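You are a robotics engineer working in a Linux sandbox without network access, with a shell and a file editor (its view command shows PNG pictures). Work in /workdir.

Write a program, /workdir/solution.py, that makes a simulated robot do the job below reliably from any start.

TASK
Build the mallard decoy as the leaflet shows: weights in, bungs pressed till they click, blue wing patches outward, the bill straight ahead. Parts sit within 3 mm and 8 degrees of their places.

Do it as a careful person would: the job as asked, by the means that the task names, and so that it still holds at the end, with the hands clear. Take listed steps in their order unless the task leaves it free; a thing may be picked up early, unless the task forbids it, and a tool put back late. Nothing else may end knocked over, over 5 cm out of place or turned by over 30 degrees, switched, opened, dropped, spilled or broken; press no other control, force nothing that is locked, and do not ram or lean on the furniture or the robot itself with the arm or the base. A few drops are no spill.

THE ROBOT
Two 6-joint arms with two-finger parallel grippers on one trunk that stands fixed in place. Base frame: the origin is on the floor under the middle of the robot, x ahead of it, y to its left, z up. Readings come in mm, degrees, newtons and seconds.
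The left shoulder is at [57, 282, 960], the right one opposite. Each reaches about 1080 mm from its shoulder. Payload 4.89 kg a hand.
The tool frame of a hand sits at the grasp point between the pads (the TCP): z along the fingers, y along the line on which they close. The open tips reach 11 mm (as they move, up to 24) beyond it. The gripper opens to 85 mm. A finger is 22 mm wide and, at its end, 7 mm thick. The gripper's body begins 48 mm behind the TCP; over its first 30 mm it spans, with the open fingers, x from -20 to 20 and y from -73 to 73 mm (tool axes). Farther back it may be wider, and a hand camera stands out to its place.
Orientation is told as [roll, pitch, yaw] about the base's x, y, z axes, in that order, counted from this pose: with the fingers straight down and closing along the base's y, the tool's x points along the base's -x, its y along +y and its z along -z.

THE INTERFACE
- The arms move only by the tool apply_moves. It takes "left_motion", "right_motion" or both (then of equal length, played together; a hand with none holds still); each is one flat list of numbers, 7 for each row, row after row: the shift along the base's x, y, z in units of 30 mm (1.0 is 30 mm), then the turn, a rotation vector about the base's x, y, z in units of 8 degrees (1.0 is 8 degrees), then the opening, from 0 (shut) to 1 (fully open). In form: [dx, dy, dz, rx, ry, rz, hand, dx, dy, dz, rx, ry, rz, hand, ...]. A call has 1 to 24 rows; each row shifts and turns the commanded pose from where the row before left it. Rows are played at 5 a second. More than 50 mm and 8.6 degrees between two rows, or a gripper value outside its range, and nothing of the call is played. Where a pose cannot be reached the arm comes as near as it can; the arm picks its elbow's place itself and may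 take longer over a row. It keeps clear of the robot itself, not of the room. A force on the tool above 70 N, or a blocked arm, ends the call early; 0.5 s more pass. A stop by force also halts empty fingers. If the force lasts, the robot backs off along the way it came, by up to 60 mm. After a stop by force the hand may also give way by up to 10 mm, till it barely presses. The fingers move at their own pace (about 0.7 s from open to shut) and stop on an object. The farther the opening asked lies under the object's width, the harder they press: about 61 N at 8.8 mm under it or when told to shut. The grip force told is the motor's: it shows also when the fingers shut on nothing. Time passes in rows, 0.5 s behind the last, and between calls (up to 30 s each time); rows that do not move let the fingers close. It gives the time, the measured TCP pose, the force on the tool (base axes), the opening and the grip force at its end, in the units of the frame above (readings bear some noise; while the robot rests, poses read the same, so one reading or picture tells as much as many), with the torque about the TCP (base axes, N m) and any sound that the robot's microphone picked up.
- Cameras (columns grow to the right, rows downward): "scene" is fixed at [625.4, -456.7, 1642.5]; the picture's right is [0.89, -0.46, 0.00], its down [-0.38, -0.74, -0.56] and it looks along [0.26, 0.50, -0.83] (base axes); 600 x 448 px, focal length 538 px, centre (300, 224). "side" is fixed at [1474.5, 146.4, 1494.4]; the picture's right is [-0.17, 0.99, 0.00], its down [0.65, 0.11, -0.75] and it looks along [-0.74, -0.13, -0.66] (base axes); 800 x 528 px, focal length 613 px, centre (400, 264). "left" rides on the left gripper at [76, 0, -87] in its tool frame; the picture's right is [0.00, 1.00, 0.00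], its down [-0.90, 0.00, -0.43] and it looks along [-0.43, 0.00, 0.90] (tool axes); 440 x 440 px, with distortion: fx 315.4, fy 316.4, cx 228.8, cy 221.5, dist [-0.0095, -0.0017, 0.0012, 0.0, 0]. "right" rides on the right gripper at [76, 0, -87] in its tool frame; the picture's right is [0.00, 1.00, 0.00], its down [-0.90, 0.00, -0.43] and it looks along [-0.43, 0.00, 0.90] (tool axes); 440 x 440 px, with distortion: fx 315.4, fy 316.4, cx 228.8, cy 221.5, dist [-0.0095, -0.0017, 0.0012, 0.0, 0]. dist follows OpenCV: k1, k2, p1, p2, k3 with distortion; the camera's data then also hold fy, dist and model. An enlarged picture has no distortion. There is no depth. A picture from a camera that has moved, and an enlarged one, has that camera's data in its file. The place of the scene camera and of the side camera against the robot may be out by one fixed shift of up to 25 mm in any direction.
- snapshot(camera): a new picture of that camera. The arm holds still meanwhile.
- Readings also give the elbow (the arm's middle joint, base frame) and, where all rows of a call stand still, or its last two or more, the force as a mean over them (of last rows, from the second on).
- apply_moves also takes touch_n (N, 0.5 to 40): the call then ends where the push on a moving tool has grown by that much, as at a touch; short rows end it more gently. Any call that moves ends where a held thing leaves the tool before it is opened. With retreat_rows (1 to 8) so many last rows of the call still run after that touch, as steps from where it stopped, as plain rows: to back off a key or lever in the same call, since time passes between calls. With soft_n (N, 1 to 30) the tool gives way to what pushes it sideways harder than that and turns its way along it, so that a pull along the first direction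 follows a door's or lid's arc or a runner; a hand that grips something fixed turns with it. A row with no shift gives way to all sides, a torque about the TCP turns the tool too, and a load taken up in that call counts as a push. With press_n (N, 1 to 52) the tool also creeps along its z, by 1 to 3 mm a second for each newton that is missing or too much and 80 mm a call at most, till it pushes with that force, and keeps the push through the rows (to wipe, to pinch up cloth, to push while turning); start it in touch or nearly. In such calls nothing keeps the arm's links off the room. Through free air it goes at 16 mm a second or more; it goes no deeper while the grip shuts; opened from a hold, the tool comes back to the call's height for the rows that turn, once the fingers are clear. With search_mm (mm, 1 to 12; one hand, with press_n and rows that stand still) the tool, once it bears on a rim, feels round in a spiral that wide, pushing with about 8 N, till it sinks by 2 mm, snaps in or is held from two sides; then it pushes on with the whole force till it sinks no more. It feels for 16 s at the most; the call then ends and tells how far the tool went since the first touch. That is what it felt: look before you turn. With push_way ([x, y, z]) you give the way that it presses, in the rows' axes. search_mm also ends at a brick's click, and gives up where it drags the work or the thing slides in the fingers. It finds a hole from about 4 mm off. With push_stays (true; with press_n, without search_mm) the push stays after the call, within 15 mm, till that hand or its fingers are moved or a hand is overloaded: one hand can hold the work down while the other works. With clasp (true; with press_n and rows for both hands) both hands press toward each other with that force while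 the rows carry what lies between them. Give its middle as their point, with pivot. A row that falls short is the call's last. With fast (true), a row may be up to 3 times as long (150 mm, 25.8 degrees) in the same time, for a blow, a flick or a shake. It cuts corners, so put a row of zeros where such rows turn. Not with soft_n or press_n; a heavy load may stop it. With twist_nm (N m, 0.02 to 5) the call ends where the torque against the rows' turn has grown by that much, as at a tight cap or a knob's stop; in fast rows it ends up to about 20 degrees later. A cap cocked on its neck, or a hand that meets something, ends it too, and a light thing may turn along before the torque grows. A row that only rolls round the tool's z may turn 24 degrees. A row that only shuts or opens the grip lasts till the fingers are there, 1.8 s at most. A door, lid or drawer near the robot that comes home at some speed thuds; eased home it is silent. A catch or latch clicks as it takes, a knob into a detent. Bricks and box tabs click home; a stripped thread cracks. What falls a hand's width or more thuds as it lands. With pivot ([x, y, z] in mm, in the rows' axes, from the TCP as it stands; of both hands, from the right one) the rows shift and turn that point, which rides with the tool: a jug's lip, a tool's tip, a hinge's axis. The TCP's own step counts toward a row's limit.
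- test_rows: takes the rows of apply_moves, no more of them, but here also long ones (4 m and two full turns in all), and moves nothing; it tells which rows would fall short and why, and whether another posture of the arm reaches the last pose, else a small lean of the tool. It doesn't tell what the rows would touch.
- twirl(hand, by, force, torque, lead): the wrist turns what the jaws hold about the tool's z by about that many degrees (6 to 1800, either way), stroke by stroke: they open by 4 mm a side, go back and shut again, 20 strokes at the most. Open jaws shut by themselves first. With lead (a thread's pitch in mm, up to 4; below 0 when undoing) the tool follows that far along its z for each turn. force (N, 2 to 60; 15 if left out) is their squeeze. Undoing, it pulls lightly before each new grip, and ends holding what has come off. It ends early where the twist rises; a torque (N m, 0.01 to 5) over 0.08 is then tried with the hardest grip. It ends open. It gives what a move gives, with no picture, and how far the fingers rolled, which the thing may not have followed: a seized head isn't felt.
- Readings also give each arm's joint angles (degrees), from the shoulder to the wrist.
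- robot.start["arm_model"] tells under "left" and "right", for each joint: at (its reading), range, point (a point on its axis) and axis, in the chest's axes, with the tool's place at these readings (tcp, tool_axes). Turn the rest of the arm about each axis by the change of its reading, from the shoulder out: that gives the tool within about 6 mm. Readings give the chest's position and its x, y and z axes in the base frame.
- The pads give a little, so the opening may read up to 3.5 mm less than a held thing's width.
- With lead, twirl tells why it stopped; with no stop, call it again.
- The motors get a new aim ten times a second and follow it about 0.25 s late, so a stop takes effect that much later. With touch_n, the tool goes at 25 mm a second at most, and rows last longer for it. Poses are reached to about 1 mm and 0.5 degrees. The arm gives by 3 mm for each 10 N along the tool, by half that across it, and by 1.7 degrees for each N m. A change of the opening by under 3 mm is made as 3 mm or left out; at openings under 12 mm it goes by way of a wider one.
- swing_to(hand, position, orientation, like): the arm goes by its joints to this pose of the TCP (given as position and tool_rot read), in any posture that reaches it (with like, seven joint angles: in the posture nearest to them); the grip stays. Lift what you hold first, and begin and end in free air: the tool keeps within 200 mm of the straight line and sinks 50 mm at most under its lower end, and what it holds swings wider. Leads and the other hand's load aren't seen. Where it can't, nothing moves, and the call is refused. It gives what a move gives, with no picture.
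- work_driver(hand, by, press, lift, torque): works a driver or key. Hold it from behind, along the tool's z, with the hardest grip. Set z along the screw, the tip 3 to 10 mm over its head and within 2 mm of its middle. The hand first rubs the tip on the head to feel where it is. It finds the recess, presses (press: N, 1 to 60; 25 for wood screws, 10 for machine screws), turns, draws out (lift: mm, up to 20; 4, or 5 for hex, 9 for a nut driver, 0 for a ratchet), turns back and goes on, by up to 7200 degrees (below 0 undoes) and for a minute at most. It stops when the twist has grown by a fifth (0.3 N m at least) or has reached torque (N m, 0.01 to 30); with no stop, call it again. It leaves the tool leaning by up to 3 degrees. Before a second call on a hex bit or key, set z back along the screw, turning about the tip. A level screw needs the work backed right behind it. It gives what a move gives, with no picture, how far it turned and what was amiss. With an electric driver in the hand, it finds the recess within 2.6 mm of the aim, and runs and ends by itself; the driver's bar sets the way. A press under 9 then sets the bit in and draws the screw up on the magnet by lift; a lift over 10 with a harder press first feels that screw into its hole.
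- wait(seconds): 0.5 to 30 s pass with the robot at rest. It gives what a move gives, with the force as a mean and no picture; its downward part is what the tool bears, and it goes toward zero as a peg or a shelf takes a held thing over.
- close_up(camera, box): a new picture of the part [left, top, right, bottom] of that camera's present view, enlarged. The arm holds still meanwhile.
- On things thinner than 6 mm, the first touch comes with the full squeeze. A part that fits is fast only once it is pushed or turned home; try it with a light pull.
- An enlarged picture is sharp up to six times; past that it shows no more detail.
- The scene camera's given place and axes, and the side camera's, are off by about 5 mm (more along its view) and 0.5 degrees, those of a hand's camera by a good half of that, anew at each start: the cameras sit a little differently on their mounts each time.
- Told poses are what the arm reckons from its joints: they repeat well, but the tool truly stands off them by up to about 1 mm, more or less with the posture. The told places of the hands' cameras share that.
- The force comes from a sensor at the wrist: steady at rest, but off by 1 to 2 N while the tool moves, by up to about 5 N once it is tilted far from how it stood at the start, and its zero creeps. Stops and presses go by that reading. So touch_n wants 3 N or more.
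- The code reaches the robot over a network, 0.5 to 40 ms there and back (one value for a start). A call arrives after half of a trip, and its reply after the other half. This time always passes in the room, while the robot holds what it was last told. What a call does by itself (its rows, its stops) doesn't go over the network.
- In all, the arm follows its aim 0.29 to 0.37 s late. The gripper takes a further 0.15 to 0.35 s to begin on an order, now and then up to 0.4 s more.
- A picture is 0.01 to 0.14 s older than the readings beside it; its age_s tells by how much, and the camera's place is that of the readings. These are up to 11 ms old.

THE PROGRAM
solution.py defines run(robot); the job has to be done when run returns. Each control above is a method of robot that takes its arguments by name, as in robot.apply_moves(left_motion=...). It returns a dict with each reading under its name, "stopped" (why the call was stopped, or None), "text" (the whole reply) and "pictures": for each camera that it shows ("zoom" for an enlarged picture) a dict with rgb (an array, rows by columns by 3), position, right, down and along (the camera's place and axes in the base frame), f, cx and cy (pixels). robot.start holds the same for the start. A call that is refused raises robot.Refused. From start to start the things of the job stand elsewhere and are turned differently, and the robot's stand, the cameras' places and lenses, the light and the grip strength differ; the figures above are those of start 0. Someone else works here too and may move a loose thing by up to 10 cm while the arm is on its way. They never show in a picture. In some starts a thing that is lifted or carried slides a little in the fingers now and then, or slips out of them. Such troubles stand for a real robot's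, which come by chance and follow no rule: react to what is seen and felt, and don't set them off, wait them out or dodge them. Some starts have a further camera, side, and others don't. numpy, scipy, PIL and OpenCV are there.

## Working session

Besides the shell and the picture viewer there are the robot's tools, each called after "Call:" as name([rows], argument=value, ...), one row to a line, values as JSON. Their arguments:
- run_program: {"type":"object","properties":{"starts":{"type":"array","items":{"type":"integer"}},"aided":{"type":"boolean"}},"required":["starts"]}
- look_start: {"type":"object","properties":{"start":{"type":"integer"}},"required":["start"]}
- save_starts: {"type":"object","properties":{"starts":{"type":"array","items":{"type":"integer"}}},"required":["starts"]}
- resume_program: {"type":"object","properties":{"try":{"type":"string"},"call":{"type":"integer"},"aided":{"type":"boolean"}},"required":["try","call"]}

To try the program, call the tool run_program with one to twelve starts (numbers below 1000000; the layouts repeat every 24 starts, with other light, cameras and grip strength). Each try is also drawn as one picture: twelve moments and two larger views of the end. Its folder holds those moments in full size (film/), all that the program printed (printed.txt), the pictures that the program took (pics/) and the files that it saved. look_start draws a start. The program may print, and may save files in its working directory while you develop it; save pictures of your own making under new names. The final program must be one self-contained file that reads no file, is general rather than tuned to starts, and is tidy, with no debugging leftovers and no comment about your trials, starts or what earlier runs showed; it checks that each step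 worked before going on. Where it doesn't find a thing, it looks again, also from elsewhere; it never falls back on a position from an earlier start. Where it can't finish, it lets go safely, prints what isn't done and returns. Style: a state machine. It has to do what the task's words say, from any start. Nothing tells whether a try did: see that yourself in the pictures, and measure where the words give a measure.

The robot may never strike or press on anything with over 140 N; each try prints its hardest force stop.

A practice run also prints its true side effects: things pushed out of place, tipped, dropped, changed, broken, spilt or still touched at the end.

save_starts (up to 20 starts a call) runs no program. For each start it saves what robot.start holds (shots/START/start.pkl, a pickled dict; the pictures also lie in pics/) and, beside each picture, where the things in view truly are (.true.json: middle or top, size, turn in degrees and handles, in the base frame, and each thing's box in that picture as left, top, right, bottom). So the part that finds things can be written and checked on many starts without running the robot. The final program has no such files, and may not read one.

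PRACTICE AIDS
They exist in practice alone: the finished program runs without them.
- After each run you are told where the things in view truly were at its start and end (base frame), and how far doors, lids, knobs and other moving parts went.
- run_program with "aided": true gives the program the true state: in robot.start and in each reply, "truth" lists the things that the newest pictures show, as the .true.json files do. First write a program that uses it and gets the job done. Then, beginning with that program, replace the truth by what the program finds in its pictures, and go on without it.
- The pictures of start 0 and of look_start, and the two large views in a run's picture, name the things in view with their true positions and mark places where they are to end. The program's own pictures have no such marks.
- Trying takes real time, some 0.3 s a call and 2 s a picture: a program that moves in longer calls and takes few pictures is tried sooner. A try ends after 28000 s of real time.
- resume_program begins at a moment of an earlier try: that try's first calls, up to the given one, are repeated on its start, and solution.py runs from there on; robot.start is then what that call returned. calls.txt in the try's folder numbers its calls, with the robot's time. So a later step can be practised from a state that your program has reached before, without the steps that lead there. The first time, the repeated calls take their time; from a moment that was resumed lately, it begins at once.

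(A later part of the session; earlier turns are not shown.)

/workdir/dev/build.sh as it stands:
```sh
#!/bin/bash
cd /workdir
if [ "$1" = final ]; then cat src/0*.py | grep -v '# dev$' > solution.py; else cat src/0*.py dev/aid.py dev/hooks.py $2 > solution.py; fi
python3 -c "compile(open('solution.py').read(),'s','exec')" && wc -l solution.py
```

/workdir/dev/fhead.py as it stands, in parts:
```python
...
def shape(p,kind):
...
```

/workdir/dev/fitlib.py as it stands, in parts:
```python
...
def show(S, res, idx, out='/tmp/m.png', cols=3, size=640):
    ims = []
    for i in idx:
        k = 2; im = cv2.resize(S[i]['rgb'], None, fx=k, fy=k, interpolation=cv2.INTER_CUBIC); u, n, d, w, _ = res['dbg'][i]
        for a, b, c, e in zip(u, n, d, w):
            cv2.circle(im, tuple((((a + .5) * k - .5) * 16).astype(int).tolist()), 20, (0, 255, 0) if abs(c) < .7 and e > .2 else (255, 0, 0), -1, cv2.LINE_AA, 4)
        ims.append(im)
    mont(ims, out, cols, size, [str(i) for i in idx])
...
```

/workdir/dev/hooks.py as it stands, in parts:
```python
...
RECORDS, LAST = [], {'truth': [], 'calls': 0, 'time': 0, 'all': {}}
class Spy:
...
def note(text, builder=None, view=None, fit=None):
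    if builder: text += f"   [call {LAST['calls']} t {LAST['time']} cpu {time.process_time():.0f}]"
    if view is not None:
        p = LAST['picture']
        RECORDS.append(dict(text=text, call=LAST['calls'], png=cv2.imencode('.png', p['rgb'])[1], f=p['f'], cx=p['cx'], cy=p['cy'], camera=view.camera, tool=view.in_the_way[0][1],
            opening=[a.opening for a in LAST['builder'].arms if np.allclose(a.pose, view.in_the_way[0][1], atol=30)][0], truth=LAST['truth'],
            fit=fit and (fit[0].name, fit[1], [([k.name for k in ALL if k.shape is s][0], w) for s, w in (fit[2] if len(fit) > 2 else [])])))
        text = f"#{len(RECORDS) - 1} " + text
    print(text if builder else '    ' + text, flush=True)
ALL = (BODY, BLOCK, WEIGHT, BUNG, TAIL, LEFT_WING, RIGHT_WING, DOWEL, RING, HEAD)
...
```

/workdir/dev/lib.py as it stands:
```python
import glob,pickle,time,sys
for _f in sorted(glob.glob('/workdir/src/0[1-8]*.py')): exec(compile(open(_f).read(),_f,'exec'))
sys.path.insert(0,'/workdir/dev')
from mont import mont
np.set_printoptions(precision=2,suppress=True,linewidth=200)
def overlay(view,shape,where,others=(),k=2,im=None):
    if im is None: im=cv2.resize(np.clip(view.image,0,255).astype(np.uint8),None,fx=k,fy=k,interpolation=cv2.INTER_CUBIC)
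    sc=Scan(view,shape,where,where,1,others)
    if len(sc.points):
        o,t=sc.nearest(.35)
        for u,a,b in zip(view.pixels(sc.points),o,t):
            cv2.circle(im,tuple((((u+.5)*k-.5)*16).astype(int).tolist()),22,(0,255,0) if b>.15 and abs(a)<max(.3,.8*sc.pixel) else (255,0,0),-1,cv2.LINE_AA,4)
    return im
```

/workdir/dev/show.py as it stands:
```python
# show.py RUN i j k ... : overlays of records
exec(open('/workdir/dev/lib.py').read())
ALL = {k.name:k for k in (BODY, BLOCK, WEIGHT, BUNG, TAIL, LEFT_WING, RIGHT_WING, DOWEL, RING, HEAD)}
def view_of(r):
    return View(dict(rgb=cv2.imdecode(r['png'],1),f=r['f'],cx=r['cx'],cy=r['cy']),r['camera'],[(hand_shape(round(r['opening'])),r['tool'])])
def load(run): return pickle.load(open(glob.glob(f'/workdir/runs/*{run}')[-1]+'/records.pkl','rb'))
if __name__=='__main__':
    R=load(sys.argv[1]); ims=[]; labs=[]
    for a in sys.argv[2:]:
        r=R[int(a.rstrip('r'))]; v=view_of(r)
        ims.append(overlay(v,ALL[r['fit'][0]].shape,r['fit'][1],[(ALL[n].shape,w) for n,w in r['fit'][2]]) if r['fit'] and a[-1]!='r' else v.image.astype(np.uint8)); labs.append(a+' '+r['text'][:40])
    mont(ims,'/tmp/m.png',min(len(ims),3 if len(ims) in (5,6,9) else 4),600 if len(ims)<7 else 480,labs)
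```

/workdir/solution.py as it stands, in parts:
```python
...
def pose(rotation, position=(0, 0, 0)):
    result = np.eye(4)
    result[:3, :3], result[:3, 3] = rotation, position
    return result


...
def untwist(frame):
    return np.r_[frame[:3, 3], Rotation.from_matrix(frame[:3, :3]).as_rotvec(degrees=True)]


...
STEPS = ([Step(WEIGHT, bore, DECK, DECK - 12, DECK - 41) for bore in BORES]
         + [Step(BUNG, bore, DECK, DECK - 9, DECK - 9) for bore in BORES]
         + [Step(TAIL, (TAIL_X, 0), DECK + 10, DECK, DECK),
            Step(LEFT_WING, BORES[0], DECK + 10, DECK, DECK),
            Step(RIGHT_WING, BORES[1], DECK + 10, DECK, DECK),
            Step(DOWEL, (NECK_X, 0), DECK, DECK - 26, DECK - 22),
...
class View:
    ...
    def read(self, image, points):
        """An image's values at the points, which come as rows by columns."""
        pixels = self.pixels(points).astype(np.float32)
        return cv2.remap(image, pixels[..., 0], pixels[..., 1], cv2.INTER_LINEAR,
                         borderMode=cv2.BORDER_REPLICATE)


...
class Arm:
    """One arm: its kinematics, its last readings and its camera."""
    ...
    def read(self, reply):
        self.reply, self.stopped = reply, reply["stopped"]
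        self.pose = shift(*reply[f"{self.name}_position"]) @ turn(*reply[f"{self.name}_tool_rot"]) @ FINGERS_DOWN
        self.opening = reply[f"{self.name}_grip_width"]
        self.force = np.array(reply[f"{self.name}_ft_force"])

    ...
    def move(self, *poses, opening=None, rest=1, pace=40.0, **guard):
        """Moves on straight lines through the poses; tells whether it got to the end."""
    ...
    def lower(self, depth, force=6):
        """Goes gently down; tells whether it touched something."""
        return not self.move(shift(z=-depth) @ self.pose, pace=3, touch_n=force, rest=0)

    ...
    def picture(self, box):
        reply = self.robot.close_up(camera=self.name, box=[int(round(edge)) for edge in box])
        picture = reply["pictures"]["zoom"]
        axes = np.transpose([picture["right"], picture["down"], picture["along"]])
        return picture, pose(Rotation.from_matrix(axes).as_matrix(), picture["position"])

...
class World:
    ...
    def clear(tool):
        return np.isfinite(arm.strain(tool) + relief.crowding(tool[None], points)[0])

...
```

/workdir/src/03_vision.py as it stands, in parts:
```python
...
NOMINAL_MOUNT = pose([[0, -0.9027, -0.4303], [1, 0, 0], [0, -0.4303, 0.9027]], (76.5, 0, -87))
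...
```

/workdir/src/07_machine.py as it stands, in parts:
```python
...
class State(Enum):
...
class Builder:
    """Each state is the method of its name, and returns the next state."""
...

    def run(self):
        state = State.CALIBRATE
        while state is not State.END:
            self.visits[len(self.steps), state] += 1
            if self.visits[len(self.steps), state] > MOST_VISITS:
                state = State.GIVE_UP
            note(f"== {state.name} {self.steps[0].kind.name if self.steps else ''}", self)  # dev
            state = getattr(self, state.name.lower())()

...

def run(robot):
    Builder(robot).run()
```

```bash
cd /workdir; python3 - <<'EOF'
p='dev/hooks.py'; s=open(p).read()
s=s.replace("""def run(robot):
    b = LAST['builder'] = Builder(Spy(robot))
    try: b.run()
    except Exception: traceback.print_exc(); print(traceback.format_exc())
    finally: pickle.dump(RECORDS, open('records.pkl', 'wb'))
""","""import io, zlib, base64
STATES = {}
def _known(spy):
    d = {('k', k.name): k for k in ALL}; d.update({('s', i): s for i, s in enumerate(STEPS)}); d[('r', 0)] = spy
    d.update({('c', c.__name__): c for c in (Arm, World, Thing, Plan, Builder, State)})
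    return d
def freeze(b):
    ids = {id(v): k for k, v in _known(b.robot).items()}; f = io.BytesIO()
    class P(pickle.Pickler):
        def persistent_id(s, o): return ids.get(id(o))
        def reducer_override(s, o):
            if type(o) is State: return getattr, (State, o.name)
            if type(o) is dict or isinstance(o, type): return NotImplemented
            return NotImplemented
    for a in b.arms: a.reply = {k: v for k, v in a.reply.items() if k != 'pictures'}; a.lens = dict(a.lens, rgb=np.zeros((440, 1)))
    P(f).dump(b); return zlib.compress(f.getvalue(), 1)
def thaw(blob, spy):
    d = _known(spy)
    class U(pickle.Unpickler):
        def persistent_load(s, k): return d[tuple(k)]
    return U(io.BytesIO(zlib.decompress(blob))).load()
RESUME = None
def experiment(b): return None
def run(robot):
    spy = Spy(robot)
    try:
        if RESUME:
            b = thaw(base64.b64decode(RESUME[2]), spy); LAST['builder'] = b; LAST['calls'] = RESUME[0]; b.visits.clear()
            state = experiment(b) or State[RESUME[1]]
            b.run(state)
        else:
            b = LAST['builder'] = Builder(spy); b.run()
    except Exception: print(traceback.format_exc())
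    finally: pickle.dump(RECORDS, open('records.pkl', 'wb')); pickle.dump(STATES, open('states.pkl', 'wb'))
""")
s=s.replace("""    if builder: text +=""","""    if builder: STATES.setdefault(LAST['calls'], (text.split()[1], freeze(builder)))
    if builder: text +=""")
open(p,'w').write(s)
p='src/07_machine.py'; s=open(p).read()
s=s.replace("""    def run(self):
        state = State.CALIBRATE
""","""    def run(self, state=State.CALIBRATE):
""")
open(p,'w').write(s)
EOF
cat > dev/resume.sh <<'EOF'
#!/bin/bash
# resume.sh RUN CALL [extra]
cd /workdir; dev/build.sh dev $3
python3 - <<PY
import pickle,base64,glob
S=pickle.load(open(glob.glob('runs/*$1')[-1]+'/states.pkl','rb')); n,b=S[$2]
open('solution.py','a').write(f"\nRESUME = ($2, {n!r}, {base64.b64encode(b)!r})\n"); print(n,len(b))
PY
EOF
chmod +x dev/resume.sh
cat > dev/x1.py <<'EOF'
def run(robot):
    robot.start['pictures'] = {'left': {'rgb': np.zeros((440,1)), 'f': 315, 'cx': 228, 'cy': 221}}; robot.start['pictures']['right'] = robot.start['pictures']['left']
    h = 'left' if robot.start['left_position'][0] > 600 else 'right'
    a = Arm(Spy(robot), h); a.order = 0
    a.lower(15); T = a.pose.copy()
    def rep(tag, goal=T): print(tag, 'd', (a.pose - goal)[:3, 3], 'rot', untwist(a.pose @ inv(goal))[3:], 'F', a.force, 'M', a.reply[h + '_ft_torque'], a.stopped, a.reply['time_s'], flush=True)
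    rep('touch')
    for f in (12, 24, 32, 40, 46, 52, 52):
        a.move(rest=6, press_n=f, push_way=[0, 0, -1], soft_n=1.5); rep(f'press {f}')
    a.move(rest=2); rep('rest')
    a.move(rest=8, press_n=2, push_way=[0, 0, -1], soft_n=1.5); rep('ease')
    a.move(rest=2); rep('rest')
    a.picture([130,200,330,400])
EOF
dev/build.sh dev dev/x1.py; grep -n -A3 -E 'SEAT (bung|dowel)' runs/012_start4/printed.txt | head -30;  python3 dev/show.py 012_start9 78 79 81 82 83 85 87 103
```

```text
1336 solution.py
77:== SEAT bung   [call 80 t 127.9 cpu 10]
78-    over: [ -0.35   0.53   2.49  -0.07   0.14 -60.09]
79-    seat: touched True height -2.70 want -9.0 F [ 0.4 -0.2  1.1]
80-      ~~ heard: snap
--
106:== SEAT bung   [call 106 t 171.5 cpu 13]
107-    over: [-0.01  0.05  3.32  0.3  -0.12 30.18]
108-    seat: touched True height -2.18 want -9.0 F [-1.9 -0.2  0.4]
109-    press 52: F [-14.7   7.2  39. ] z 827.1 []
--
213:== SEAT dowel   [call 188 t 295.6 cpu 23]
214-    over: [ 0.57  0.12  3.01 -0.22 -0.04 75.24]
215-    seat: touched True height -1.19 want -26.0 F [-0.2  0.1  0.3]
216-    press 15: F [-1.5 -1.4 12.9] z 853.8 []
```

Call:
resume_program(try="012_start4", call=107)

```text
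start 4: the program ran to its end; ended at 192 s after 12 calls; force stops 0; side effects: dc body is still touched; dc bung1 is still touched; picture: runs/013_start4/film.png
truly, at the start (base frame, mm): decoy body middle [915.0, -84.0, 775.0], turned -65.0 degrees; ballast weight middle [755.0, 126.0, 755.0], turned -115.0 degrees; left wing middle [738.0, -407.0, 754.0], turned 10.0 degrees; ballast weight middle [815.0, 205.0, 755.0], turned 53.0 degrees; right wing middle [836.0, -278.0, 754.0], turned 1.0 degrees; decoy tail middle [993.0, 151.0, 756.0], turned -60.0 degrees; neck dowel middle [668.0, -118.0, 771.0], turned -95.0 degrees; neck ring middle [726.0, 20.0, 744.0], turned -34.0 degrees; decoy head middle [964.0, -391.0, 772.0], turned -12.0 degrees; wooden bung middle [763.0, 234.0, 749.0], turned -102.0 degrees; wooden bung middle [797.0, 337.0, 749.0], turned 72.0 degrees; dowel block middle [668.0, -118.0, 750.0], turned -95.0 degrees
truly, at the end (base frame, mm): decoy body middle [918.0, -83.0, 775.0], turned -65.0 degrees; ballast weight middle [952.0, -84.0, 775.0], turned -58.0 degrees; left wing middle [738.0, -407.0, 754.0], turned 10.0 degrees; ballast weight middle [896.0, -109.0, 775.0], turned -43.0 degrees; right wing middle [836.0, -278.0, 754.0], turned 1.0 degrees; decoy tail middle [993.0, 151.0, 756.0], turned -60.0 degrees; neck dowel middle [668.0, -118.0, 771.0], turned -95.0 degrees; neck ring middle [726.0, 20.0, 744.0], turned -34.0 degrees; decoy head middle [964.0, -391.0, 772.0], turned -12.0 degrees; wooden bung middle [952.0, -84.0, 801.0], turned -125.0 degrees; wooden bung middle [896.0, -110.0, 802.0], turned -34.0 degrees; dowel block middle [668.0, -118.0, 750.0], turned -95.0 degrees; decoy leaflet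 middle [1179.0, -15.0, 873.0], turned -93.0 degrees
touch d [0. 0. 0.] rot [-0.  0. -0.] F [-1.5  0.1  0.6] M [0.01, -0.21, 0.07] stopped in row 5 (left hand): the force on the tool changed by as much as was asked; the commanded pose now lies on the row's line, as far along as the tool got 174.5
press 12 d [ 0.1 -0.1 -0.7] rot [-0.17 -0.25 -0.  ] F [-1.7  0.4 11.4] M [-0.06, -0.34, 0.08] None 176.3
press 24 d [-0.3 -0.1 -4.8] rot [-0.27 -0.55 -0.06] F [-3.2  1.4 20.6] M [-0.03, -0.26, 0.06] None 178.2
      ~~ heard: snap
press 32 d [-0.3  0.  -6.3] rot [-0.7  -0.86 -0.04] F [-1.8  0.7 31.7] M [-0.15, -0.21, 0.07] None 180.0
press 40 d [-0.4  0.2 -6.4] rot [-1.05 -1.22 -0.09] F [-2.1 -1.3 38.9] M [-0.25, -0.2, 0.08] None 181.8
press 46 d [-0.5  0.3 -6.5] rot [-1.24 -1.33 -0.03] F [-3.2 -0.5 46.6] M [-0.3, -0.12, 0.03] None 183.6
press 52 d [-0.5  0.3 -6.5] rot [-1.3  -1.41 -0.13] F [-4.2 -0.2 52.7] M [-0.22, -0.06, 0.06] None 185.4
press 52 d [-0.6  0.3 -6.5] rot [-1.3  -1.41 -0.13] F [-4.   1.7 52.4] M [-0.25, -0.09, 0.02] None 187.3
rest d [-0.5  0.3 -6.5] rot [-1.3  -1.41 -0.13] F [-3.8  1.8 52.7] M [-0.25, -0.07, 0.01] None 188.3
ease d [-0.3  0.  -6.4] rot [-0.49 -0.39  0.01] F [-1.1  0.2  3. ] M [-0.21, -0.05, 0.04] None 190.5
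rest d [-0.3  0.  -6.4] rot [-0.41 -0.44 -0.04] F [-0.9 -0.3  2.9] M [-0.15, -0.09, 0.04] None 191.5
```

View /tmp/m.png

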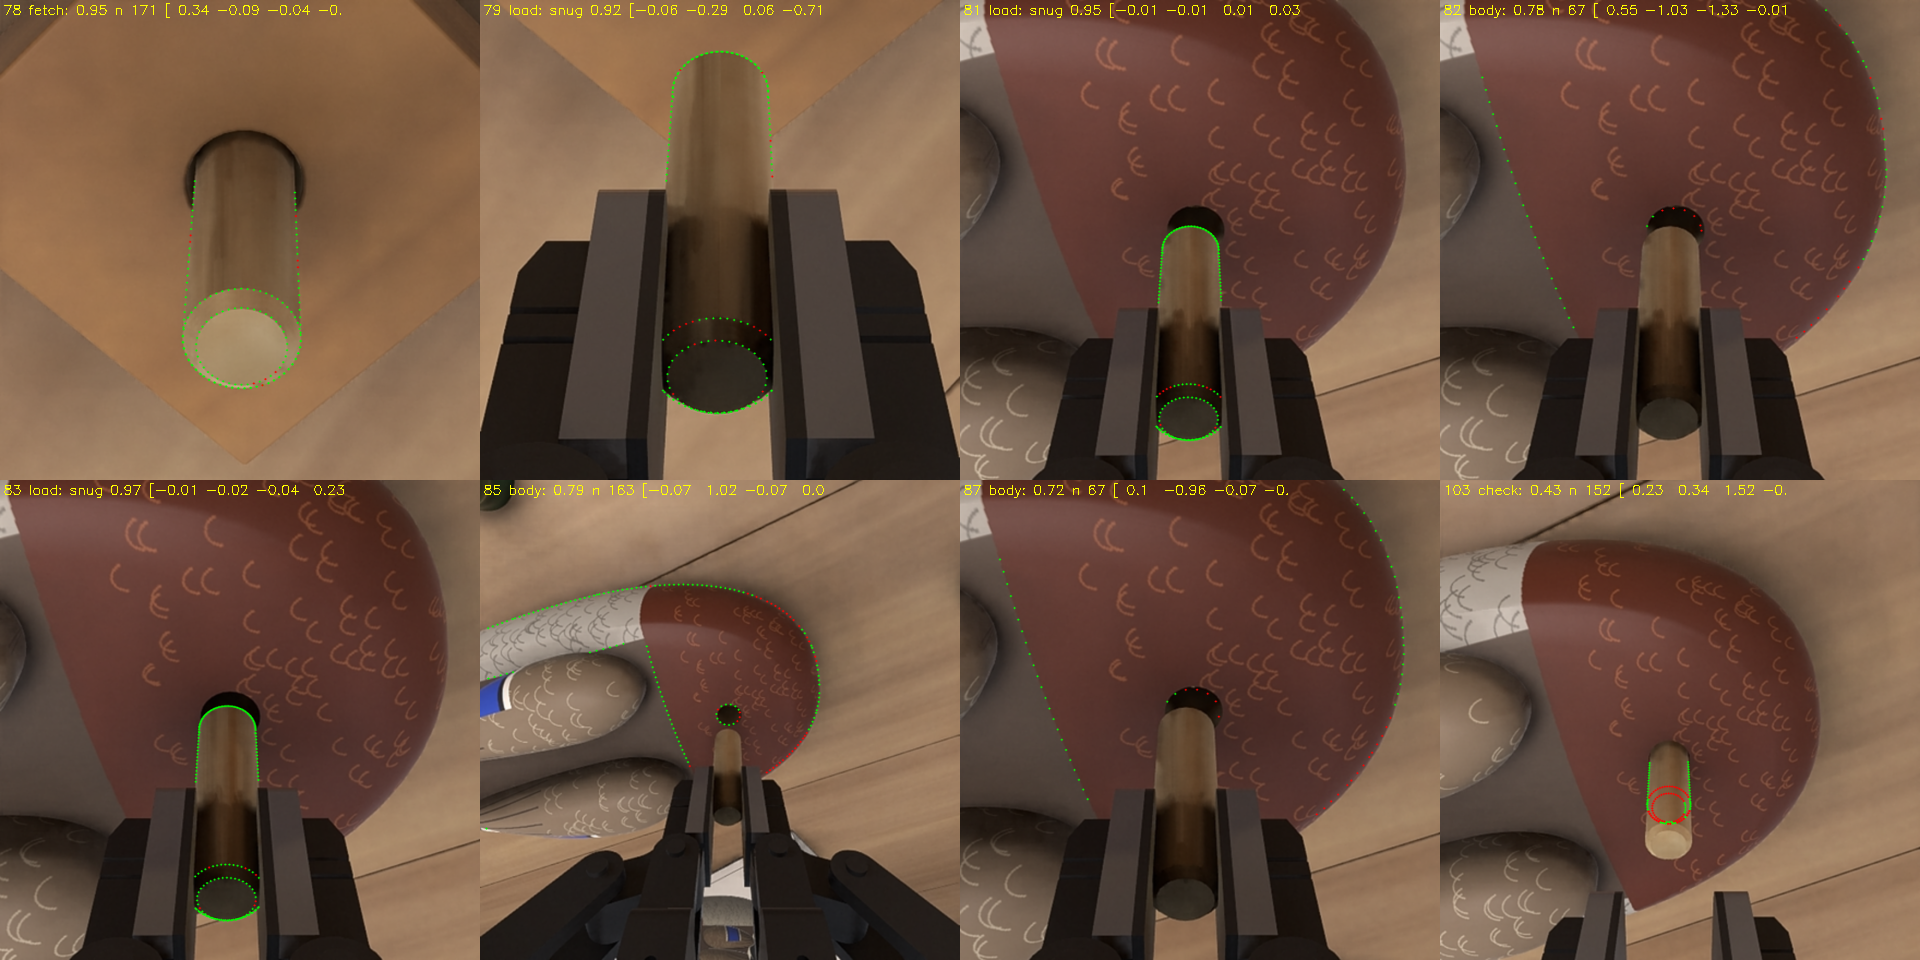

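```bash
cd /workdir; grep calibrated runs/012_start*/printed.txt; python3 - <<'EOF'
import sys; sys.argv=['x']; __name__='x'
exec(open('dev/show.py').read())
m=pickle.load(open('dev/m9.res','rb')); print(type(m))
for k,v in (m.items() if isinstance(m,dict) else enumerate(m)): print(k, untwist(inv(NOMINAL_MOUNT)@v) if np.shape(v)==(4,4) else v)
for run in ('012_start5','012_start9','012_start14','012_start4'):
    R=load(run); print(run)
    print('  body z',np.array([r['fit'][1][2,3]-740 for r in R if r['text'].startswith('body')]).round(1))
    print('  fetch z',np.array([r['fit'][1][2,3]-740 for r in R if r['text'].startswith('fetch')]).round(1))
EOF
```

```text
runs/012_start14/printed.txt:    calibrated True [ 1.2  -3.42  5.14 -0.07  0.05 -0.09] told [ 0.    0.49 -0.34 -0.   -0.08 -0.05]
runs/012_start14/printed.txt:    calibrated True [-0.39  1.83  1.22 -0.03  0.15  0.05] told [ 0.2  -0.85  0.62 -0.02 -0.07 -0.09]
runs/012_start4/printed.txt:    calibrated True [-0.94 -1.18  6.8  -0.16 -0.11 -0.12] told [ 0.2   0.47 -0.41 -0.01  0.01 -0.  ]
runs/012_start4/printed.txt:    calibrated True [ 0.06  2.46 -2.03 -0.19  0.19  0.02] told [ 0.23 -1.05  0.46  0.03  0.02  0.04]
runs/012_start5/printed.txt:    calibrated True [-0.49 -0.65 -2.87 -0.1  -0.07 -0.16] told [ 0.23  0.48 -0.55  0.03  0.05 -0.03]
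runs/012_start5/printed.txt:    calibrated True [ 2.94  2.21  1.03  0.32  0.07 -0.16] told [ 0.02 -0.87  0.32  0.    0.08 -0.04]
runs/012_start9/printed.txt:    calibrated True [ 0.29 -3.79  0.91 -0.    0.16  0.16] told [ 0.2   0.27 -0.34  0.01 -0.03 -0.09]
runs/012_start9/printed.txt:    calibrated True [-0.17  2.57  0.06 -0.13  0.09 -0.03] told [ 0.2  -0.98  0.2   0.05 -0.05 -0.06]
<class 'dict'>
('9', 'left') [ 0.49 -3.54  0.57 -0.    0.12  0.07]
('9', 'right') [ 0.51  1.62  0.3  -0.06 -0.09  0.17]
012_start5
  body z [-0.5 -0.6 -0.6 -0.6 -0.4 -0.8 -0.8 -0.6 -0.7 -0.7 -0.8 -0.8  0.3  0.2  0.3  0.3 -0.2 -0.5 -0.5 -0.5  0.2  0.4  0.6  0.3  0.7  0.8  0.8  0.5  0.2  0.7  0.9  0.3  1.4  0.4  0.5  1.5  1.2  1.   1.2
  1.4]
  fetch z [-0.8 -1.1 -0.6 -0.6  0.1 -0.5  0.5  0.8  6.3  0.6  0. ]
012_start9
  body z [-0.4 -0.2 -0.3 -0.3  0.2  0.1  0.3 -0.  -0.4 -0.5 -0.6 -0.4 -0.4 -0.4 -0.2 -0.5 -0.1 -0.4 -0.9 -0.1 -0.4  0.1 -0.  -0.4 -0.5 -0.3 -0.3 -0.2 -0.7 -2.  -2.1 -2.2 -2.3 -2.2 -2.1 -2.2 -2.2 -2.2 -2.6
 -2.4 -1.9 -2.2 -2.4 -2.  -1.1 -1.2 -1.  -0.5 -0.   0.5]
  fetch z [-1.2 -0.6 -0.3 -0.5 -0.4 -0.3 -0.5 -0.3 -0.2  0.3  6.  -0.1 -0.7]
012_start14
  body z [ 0.3  0.3  0.2  0.2 -0.1  0.3  0.4 -0.1  0.3  0.2  0.1  0.3  0.2  0.   0.   0.1 -0.1 -0.3 -0.6  0.1  0.2  0.4  0.5  0.7 -0.2  0.1  0.2  0.  -0.5 -0.5 -0.  -0.3 -0.1  0.8  0.9  0.3  0.1 -0.1 -0.2
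  0. ]
  fetch z [-0.6 -0.5 -0.   0.1  0.   0.8  1.   6.4  0.2  0.1]
012_start4
  body z [ 0.3  0.1  0.1  0.6  0.2  0.2  0.3  0.2  0.3  0.2 -0.1  0.2  0.2 -0.4 -0.5 -0.4 -0.3 -0.4 -0.3 -0.2 -0.2  0.4  0.6  0.5  0.2  0.4  0.2  0.2  0.2  0.4 -0.4 -0.7 -0.6 -0.9 -0.7 -0.8 -0.4 -0.9 -0.7
 -0.2  0.1 -0.3  0.1 -0.3 -0.  -0.   0.1 -0.1  0.1  0.2  0.2  0.3  0.1  0.3  0.4  0.4  0.4  0.4  0.2  0.3  0.3  0.3  0.2  0.3  0.2  0.3  0.3  0.3]
  fetch z [-0.6 -0.3  0.2 -0.3 -0.5  1.2  0.3  6.4  0.4  0.1]
```

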